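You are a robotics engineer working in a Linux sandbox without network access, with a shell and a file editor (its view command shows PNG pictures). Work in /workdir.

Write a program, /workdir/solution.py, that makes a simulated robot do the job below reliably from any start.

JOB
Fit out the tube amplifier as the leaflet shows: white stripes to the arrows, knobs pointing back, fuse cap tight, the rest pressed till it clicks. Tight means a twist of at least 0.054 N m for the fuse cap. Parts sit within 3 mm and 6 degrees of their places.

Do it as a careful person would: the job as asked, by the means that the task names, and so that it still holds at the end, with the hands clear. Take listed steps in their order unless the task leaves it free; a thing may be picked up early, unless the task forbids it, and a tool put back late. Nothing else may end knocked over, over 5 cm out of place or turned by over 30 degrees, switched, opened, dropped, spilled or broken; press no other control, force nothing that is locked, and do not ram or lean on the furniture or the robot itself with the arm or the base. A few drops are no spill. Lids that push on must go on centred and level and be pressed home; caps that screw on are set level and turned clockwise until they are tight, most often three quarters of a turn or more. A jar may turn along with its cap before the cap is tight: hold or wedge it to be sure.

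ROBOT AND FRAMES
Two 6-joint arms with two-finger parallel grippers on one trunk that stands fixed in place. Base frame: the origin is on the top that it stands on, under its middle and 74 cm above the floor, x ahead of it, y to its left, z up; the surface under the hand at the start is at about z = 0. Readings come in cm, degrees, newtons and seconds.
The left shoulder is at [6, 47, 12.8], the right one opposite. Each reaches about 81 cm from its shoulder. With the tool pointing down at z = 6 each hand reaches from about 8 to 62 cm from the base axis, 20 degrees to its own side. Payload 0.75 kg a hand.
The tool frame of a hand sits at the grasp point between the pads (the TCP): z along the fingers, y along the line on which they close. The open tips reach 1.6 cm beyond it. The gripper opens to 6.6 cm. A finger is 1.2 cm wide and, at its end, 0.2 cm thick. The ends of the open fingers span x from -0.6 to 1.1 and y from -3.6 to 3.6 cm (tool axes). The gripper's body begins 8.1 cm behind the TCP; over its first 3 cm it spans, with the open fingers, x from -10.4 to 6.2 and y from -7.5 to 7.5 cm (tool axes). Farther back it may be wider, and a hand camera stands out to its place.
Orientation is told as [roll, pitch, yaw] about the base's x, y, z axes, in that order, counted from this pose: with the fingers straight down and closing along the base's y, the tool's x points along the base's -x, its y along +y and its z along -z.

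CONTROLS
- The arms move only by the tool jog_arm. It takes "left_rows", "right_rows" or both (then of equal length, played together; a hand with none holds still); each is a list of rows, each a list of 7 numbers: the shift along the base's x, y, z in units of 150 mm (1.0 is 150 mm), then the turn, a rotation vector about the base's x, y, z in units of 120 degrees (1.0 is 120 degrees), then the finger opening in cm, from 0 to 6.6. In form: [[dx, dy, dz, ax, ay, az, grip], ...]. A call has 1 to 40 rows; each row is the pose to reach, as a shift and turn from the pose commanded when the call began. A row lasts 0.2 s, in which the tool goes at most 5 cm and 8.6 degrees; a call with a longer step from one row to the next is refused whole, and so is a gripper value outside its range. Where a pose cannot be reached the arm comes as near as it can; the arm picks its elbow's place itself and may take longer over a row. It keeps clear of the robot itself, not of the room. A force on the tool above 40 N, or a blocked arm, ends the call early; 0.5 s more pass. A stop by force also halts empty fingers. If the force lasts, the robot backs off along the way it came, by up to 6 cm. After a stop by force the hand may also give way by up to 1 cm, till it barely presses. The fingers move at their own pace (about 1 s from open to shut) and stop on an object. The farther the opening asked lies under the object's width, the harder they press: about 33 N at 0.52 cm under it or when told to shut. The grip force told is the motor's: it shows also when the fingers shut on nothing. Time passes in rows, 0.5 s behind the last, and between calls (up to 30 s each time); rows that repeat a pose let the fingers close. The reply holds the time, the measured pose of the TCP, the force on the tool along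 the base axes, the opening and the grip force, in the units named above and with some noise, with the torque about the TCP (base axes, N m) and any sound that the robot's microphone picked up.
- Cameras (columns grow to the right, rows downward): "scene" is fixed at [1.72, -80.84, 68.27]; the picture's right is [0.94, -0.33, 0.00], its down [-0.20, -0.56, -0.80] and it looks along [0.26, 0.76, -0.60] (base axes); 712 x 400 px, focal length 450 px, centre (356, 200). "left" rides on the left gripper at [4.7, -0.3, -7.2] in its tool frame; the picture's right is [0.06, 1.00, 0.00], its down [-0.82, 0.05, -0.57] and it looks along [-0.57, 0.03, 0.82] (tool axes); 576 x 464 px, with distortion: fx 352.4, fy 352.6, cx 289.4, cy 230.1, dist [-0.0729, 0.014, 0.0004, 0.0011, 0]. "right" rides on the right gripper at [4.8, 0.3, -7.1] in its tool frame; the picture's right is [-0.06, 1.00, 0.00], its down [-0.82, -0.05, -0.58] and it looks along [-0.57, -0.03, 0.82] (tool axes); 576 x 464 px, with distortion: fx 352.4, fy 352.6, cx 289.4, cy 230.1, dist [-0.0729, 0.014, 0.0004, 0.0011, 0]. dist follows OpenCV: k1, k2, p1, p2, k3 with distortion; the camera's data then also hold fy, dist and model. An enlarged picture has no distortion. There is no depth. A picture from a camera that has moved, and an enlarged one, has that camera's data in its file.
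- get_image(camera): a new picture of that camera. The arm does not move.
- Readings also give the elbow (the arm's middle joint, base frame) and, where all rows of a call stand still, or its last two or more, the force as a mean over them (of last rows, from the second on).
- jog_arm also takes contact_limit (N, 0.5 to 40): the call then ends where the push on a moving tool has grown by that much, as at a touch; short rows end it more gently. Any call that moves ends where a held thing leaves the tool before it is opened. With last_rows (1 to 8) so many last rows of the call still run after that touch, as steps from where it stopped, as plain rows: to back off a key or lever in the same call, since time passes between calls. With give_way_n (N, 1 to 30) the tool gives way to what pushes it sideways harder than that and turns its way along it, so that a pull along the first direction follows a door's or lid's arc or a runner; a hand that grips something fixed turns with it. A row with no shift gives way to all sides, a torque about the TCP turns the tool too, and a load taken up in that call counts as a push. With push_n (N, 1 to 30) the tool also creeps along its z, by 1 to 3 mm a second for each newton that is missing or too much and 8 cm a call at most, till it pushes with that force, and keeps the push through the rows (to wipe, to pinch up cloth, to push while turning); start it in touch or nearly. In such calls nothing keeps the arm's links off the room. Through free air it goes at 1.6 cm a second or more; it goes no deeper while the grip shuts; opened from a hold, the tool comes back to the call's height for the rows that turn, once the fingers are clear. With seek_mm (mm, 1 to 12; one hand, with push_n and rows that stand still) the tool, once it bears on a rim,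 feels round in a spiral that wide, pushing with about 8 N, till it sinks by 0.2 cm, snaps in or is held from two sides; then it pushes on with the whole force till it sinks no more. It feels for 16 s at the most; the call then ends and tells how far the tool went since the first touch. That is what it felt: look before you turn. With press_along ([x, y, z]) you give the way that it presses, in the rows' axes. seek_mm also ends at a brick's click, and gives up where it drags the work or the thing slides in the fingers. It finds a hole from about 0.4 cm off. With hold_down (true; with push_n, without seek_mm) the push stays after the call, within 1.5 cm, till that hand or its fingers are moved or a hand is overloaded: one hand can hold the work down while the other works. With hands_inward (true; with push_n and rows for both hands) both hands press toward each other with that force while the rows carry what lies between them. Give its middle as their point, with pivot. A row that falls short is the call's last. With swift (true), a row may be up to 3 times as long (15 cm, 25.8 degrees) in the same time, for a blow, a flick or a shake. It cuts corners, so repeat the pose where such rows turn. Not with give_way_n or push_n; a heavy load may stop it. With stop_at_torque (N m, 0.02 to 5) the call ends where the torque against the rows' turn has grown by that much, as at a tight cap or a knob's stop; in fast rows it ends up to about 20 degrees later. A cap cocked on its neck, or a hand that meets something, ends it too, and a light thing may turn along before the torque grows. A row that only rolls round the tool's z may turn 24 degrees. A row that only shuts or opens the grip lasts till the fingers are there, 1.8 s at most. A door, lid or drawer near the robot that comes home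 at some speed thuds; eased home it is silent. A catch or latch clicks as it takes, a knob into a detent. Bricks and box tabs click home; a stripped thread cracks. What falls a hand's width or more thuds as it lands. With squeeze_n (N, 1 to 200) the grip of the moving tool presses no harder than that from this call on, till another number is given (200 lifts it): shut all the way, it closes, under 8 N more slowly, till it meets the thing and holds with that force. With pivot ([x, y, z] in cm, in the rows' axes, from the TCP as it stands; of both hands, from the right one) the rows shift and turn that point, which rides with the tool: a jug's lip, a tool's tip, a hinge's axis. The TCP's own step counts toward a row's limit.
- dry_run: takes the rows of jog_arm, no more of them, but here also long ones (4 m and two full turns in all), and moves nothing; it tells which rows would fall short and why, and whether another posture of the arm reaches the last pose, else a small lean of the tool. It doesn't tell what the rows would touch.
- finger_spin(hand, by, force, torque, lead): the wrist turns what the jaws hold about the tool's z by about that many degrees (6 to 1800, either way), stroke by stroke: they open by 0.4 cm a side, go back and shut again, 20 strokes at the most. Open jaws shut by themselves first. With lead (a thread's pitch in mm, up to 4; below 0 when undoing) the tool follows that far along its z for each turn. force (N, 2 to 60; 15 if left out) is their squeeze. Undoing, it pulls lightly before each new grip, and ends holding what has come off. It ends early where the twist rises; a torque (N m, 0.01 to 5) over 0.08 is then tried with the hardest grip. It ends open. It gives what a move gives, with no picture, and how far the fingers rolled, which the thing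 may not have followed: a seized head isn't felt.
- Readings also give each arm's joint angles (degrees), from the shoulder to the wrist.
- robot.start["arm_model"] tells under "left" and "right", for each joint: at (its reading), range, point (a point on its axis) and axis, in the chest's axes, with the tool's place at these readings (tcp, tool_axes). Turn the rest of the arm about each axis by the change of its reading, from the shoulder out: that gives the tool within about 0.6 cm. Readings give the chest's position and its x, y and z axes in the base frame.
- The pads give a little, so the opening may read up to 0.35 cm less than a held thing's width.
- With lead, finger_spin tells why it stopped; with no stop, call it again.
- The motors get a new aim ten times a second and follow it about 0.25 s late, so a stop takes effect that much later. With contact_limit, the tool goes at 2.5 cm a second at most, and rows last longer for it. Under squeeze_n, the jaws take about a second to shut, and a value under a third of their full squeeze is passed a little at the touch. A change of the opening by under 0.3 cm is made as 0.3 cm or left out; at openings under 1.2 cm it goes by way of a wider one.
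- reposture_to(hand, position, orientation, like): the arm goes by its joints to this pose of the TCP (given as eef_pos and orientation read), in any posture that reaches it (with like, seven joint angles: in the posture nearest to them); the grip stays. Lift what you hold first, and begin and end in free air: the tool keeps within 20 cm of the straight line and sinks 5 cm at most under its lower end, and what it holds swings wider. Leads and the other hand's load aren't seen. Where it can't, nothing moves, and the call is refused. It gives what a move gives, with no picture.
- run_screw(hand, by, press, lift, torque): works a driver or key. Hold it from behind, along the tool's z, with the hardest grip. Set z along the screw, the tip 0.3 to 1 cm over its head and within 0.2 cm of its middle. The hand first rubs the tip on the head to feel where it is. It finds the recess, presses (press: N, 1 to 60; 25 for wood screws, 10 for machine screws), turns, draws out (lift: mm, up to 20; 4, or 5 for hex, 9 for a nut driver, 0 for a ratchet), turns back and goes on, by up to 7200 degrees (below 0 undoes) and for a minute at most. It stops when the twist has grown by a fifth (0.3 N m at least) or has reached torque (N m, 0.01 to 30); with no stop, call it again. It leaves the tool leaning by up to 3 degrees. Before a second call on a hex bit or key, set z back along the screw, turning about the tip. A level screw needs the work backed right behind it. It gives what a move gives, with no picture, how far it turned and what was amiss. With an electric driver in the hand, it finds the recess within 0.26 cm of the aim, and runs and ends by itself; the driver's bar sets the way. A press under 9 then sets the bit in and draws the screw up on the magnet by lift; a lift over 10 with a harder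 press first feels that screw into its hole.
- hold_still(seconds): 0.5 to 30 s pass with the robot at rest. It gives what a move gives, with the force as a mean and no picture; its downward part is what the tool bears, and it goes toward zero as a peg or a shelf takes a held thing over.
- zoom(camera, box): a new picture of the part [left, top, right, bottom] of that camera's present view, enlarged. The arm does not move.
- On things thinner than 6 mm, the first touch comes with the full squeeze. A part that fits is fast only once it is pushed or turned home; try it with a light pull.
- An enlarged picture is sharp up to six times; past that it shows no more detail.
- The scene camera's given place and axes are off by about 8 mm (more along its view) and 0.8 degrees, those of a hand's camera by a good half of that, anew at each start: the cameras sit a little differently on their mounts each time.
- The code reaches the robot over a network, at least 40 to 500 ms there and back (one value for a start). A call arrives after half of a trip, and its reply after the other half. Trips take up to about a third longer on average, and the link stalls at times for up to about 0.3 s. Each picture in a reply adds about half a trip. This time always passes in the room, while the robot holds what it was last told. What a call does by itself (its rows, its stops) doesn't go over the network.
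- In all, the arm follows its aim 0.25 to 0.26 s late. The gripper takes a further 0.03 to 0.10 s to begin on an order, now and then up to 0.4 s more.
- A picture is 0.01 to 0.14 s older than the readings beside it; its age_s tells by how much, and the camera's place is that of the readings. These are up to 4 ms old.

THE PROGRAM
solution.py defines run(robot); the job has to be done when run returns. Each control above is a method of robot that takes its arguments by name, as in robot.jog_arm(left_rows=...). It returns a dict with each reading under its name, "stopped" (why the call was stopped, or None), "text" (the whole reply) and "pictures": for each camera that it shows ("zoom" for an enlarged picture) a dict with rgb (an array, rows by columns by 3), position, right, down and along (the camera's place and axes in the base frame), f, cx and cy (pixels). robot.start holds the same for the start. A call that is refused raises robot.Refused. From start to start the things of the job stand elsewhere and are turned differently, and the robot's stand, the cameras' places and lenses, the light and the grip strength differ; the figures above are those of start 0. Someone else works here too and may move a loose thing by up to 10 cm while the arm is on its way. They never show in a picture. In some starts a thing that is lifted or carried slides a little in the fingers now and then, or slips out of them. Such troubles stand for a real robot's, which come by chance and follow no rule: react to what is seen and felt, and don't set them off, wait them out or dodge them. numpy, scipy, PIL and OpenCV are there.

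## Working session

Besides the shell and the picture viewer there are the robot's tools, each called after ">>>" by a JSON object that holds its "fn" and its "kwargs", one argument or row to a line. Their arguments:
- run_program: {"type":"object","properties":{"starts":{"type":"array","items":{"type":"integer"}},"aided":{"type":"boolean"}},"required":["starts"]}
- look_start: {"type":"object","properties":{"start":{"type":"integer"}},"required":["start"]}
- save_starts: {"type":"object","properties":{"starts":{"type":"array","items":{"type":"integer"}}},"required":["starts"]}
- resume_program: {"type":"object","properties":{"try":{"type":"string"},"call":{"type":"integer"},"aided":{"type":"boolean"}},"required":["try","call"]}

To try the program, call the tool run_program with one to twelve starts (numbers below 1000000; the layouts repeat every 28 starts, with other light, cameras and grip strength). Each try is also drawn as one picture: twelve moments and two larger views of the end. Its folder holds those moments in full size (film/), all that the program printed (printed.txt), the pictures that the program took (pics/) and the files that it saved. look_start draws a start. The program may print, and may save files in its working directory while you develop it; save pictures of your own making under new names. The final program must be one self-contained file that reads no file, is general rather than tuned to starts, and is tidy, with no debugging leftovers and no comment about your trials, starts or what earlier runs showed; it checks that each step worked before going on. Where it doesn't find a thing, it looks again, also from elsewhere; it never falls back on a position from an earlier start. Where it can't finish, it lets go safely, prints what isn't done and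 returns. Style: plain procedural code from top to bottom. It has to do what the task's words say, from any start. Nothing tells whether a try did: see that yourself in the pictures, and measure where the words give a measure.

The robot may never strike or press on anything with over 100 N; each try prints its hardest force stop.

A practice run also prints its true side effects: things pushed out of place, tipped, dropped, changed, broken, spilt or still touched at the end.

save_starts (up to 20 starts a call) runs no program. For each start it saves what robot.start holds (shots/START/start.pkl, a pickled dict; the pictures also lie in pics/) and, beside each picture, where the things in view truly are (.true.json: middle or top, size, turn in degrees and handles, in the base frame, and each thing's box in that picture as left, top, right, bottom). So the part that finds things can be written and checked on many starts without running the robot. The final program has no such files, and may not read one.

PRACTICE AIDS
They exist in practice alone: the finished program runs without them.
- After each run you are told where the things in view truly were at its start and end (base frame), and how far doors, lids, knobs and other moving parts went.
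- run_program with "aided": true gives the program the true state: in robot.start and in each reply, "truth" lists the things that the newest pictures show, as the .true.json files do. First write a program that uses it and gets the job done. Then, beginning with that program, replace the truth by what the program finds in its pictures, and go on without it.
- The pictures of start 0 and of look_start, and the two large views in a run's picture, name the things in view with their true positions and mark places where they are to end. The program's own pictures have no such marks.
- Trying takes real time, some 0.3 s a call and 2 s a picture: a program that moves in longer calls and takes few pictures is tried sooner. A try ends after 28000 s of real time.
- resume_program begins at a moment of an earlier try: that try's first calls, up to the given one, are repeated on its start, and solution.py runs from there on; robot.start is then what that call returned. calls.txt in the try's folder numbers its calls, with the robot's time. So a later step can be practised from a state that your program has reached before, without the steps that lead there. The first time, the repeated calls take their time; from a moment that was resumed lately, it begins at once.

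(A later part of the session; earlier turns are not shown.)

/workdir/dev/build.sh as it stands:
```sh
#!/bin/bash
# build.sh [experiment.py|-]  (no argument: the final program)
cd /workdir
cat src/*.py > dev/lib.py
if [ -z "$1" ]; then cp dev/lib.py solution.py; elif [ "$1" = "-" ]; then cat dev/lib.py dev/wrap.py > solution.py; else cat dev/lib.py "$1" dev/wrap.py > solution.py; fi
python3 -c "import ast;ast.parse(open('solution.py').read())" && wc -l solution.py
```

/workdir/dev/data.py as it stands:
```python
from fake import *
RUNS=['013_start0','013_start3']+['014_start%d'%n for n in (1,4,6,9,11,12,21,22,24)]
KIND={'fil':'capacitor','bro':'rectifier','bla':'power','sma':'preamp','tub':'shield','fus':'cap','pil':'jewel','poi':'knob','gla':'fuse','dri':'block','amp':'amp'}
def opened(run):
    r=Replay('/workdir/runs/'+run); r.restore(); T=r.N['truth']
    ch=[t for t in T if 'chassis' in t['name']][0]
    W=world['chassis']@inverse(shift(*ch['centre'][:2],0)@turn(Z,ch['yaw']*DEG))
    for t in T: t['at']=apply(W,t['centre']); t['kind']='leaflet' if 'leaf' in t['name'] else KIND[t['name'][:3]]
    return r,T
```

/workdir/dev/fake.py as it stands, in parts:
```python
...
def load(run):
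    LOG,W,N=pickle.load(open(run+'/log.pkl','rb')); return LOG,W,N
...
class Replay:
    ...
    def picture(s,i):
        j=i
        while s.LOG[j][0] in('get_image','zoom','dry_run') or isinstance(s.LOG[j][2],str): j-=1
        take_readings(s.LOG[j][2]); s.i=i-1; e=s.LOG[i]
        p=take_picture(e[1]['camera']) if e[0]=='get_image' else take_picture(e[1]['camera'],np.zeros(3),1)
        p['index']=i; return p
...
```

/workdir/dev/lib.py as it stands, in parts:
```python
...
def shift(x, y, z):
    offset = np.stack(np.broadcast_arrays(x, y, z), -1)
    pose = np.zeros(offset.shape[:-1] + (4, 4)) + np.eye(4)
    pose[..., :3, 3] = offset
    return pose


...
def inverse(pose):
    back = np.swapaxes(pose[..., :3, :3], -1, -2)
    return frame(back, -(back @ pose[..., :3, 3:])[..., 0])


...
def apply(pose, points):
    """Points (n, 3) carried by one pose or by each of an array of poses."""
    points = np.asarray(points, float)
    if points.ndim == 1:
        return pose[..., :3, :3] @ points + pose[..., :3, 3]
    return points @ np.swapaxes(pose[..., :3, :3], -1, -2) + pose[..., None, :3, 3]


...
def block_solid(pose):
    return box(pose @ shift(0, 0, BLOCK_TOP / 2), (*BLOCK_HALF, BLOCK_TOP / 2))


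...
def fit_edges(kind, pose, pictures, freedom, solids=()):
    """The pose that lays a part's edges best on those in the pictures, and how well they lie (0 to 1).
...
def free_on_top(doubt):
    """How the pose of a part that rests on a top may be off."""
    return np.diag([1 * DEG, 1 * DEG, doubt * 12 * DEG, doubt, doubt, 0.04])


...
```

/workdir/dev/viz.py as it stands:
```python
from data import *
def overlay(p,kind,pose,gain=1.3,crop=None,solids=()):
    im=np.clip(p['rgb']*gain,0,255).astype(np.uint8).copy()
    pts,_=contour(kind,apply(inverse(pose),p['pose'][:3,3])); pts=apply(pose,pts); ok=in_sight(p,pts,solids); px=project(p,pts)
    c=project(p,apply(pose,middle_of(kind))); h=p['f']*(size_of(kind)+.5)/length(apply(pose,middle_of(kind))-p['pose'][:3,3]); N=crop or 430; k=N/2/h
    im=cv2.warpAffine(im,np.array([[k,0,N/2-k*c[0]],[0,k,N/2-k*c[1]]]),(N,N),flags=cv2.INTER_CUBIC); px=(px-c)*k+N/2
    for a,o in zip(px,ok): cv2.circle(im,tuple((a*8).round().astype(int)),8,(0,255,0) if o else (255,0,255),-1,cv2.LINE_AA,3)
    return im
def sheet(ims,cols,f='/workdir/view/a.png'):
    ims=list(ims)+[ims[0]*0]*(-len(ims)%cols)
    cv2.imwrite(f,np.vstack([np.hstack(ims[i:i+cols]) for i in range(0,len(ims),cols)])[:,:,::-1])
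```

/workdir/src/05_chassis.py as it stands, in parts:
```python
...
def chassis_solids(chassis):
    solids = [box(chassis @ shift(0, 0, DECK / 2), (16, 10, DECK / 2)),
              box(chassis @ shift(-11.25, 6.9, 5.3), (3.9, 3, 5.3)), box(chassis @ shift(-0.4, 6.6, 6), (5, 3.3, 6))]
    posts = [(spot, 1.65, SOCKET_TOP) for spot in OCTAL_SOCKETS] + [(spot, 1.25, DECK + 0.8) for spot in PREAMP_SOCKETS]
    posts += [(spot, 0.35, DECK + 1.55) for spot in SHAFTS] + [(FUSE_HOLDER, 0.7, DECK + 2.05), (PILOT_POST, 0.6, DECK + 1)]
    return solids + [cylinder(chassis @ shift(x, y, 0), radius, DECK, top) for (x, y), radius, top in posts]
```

View /workdir/view/a.png

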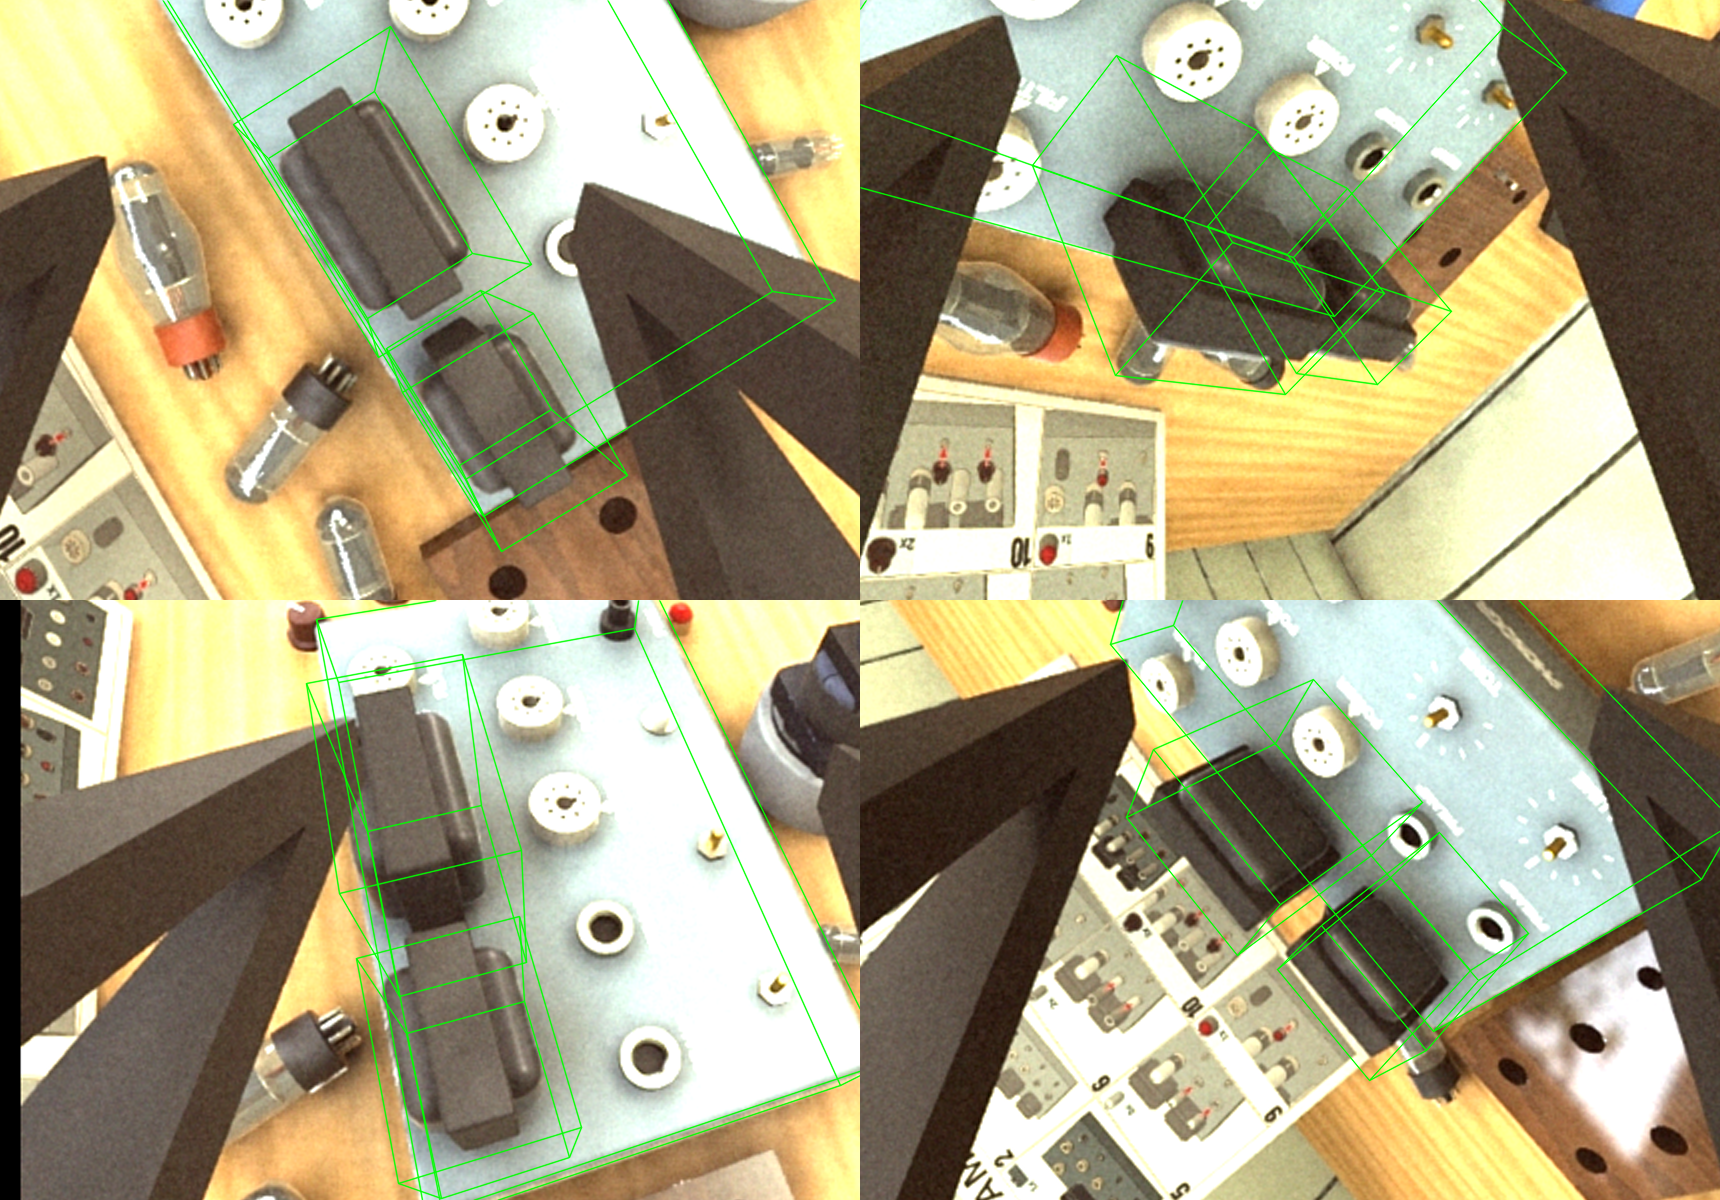

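```bash
cd /workdir && rm -f view/a.png && sed -i 's/box(chassis @ shift(-11.25, 6.9, 5.3), (3.9, 3, 5.3)), box(chassis @ shift(-0.4, 6.6, 6), (5, 3.3, 6))\]/box(chassis @ shift(-11.1, 7, 5.3), (3.7, 2.7, 5.3)), box(chassis @ shift(-0.7, 6.9, 6), (4.8, 2.9, 6))]/' src/05_chassis.py && dev/build.sh >/dev/null; cat > dev/t28.py <<'EOF'
from viz import *
R=pickle.load(open('res.pkl','rb')); ims=[]
for run in ('014_start1','014_start4','014_start12','014_start24'):
    r,T=opened(run); t=[t for t in T if t['kind']=='fuse'][0]; B=R[run][-1][1]; print(apply(inverse(B),t['at']))
    P=[r.picture(i) for key in('close','oblique') for i,u in r.N[key] if u['centre']==t['centre']]
    pose,s=fit_edges('fuse',shift(*t['at'][:2],.4),P,free_on_top(.2),[block_solid(B)]); print(s,pose[:3,3]-t['at'])
    ims+=[overlay(p,'fuse',pose,solids=[block_solid(B)]) for p in P]
sheet(ims,4)
EOF
cd dev && python3 t28.py
```

```text
[-7.55  0.28  2.  ]
0.8867721 [ 0.21  0.03 -1.64]
[-7.76  0.26  2.  ]
0.8476939 [ 0.05 -0.04 -1.61]
[-7.97  0.02  2.  ]
0.87266463 [ 0.3  -0.03 -1.63]
[-8.08 -0.22  2.  ]
0.8324371 [ 0.13 -0.01 -1.61]
```

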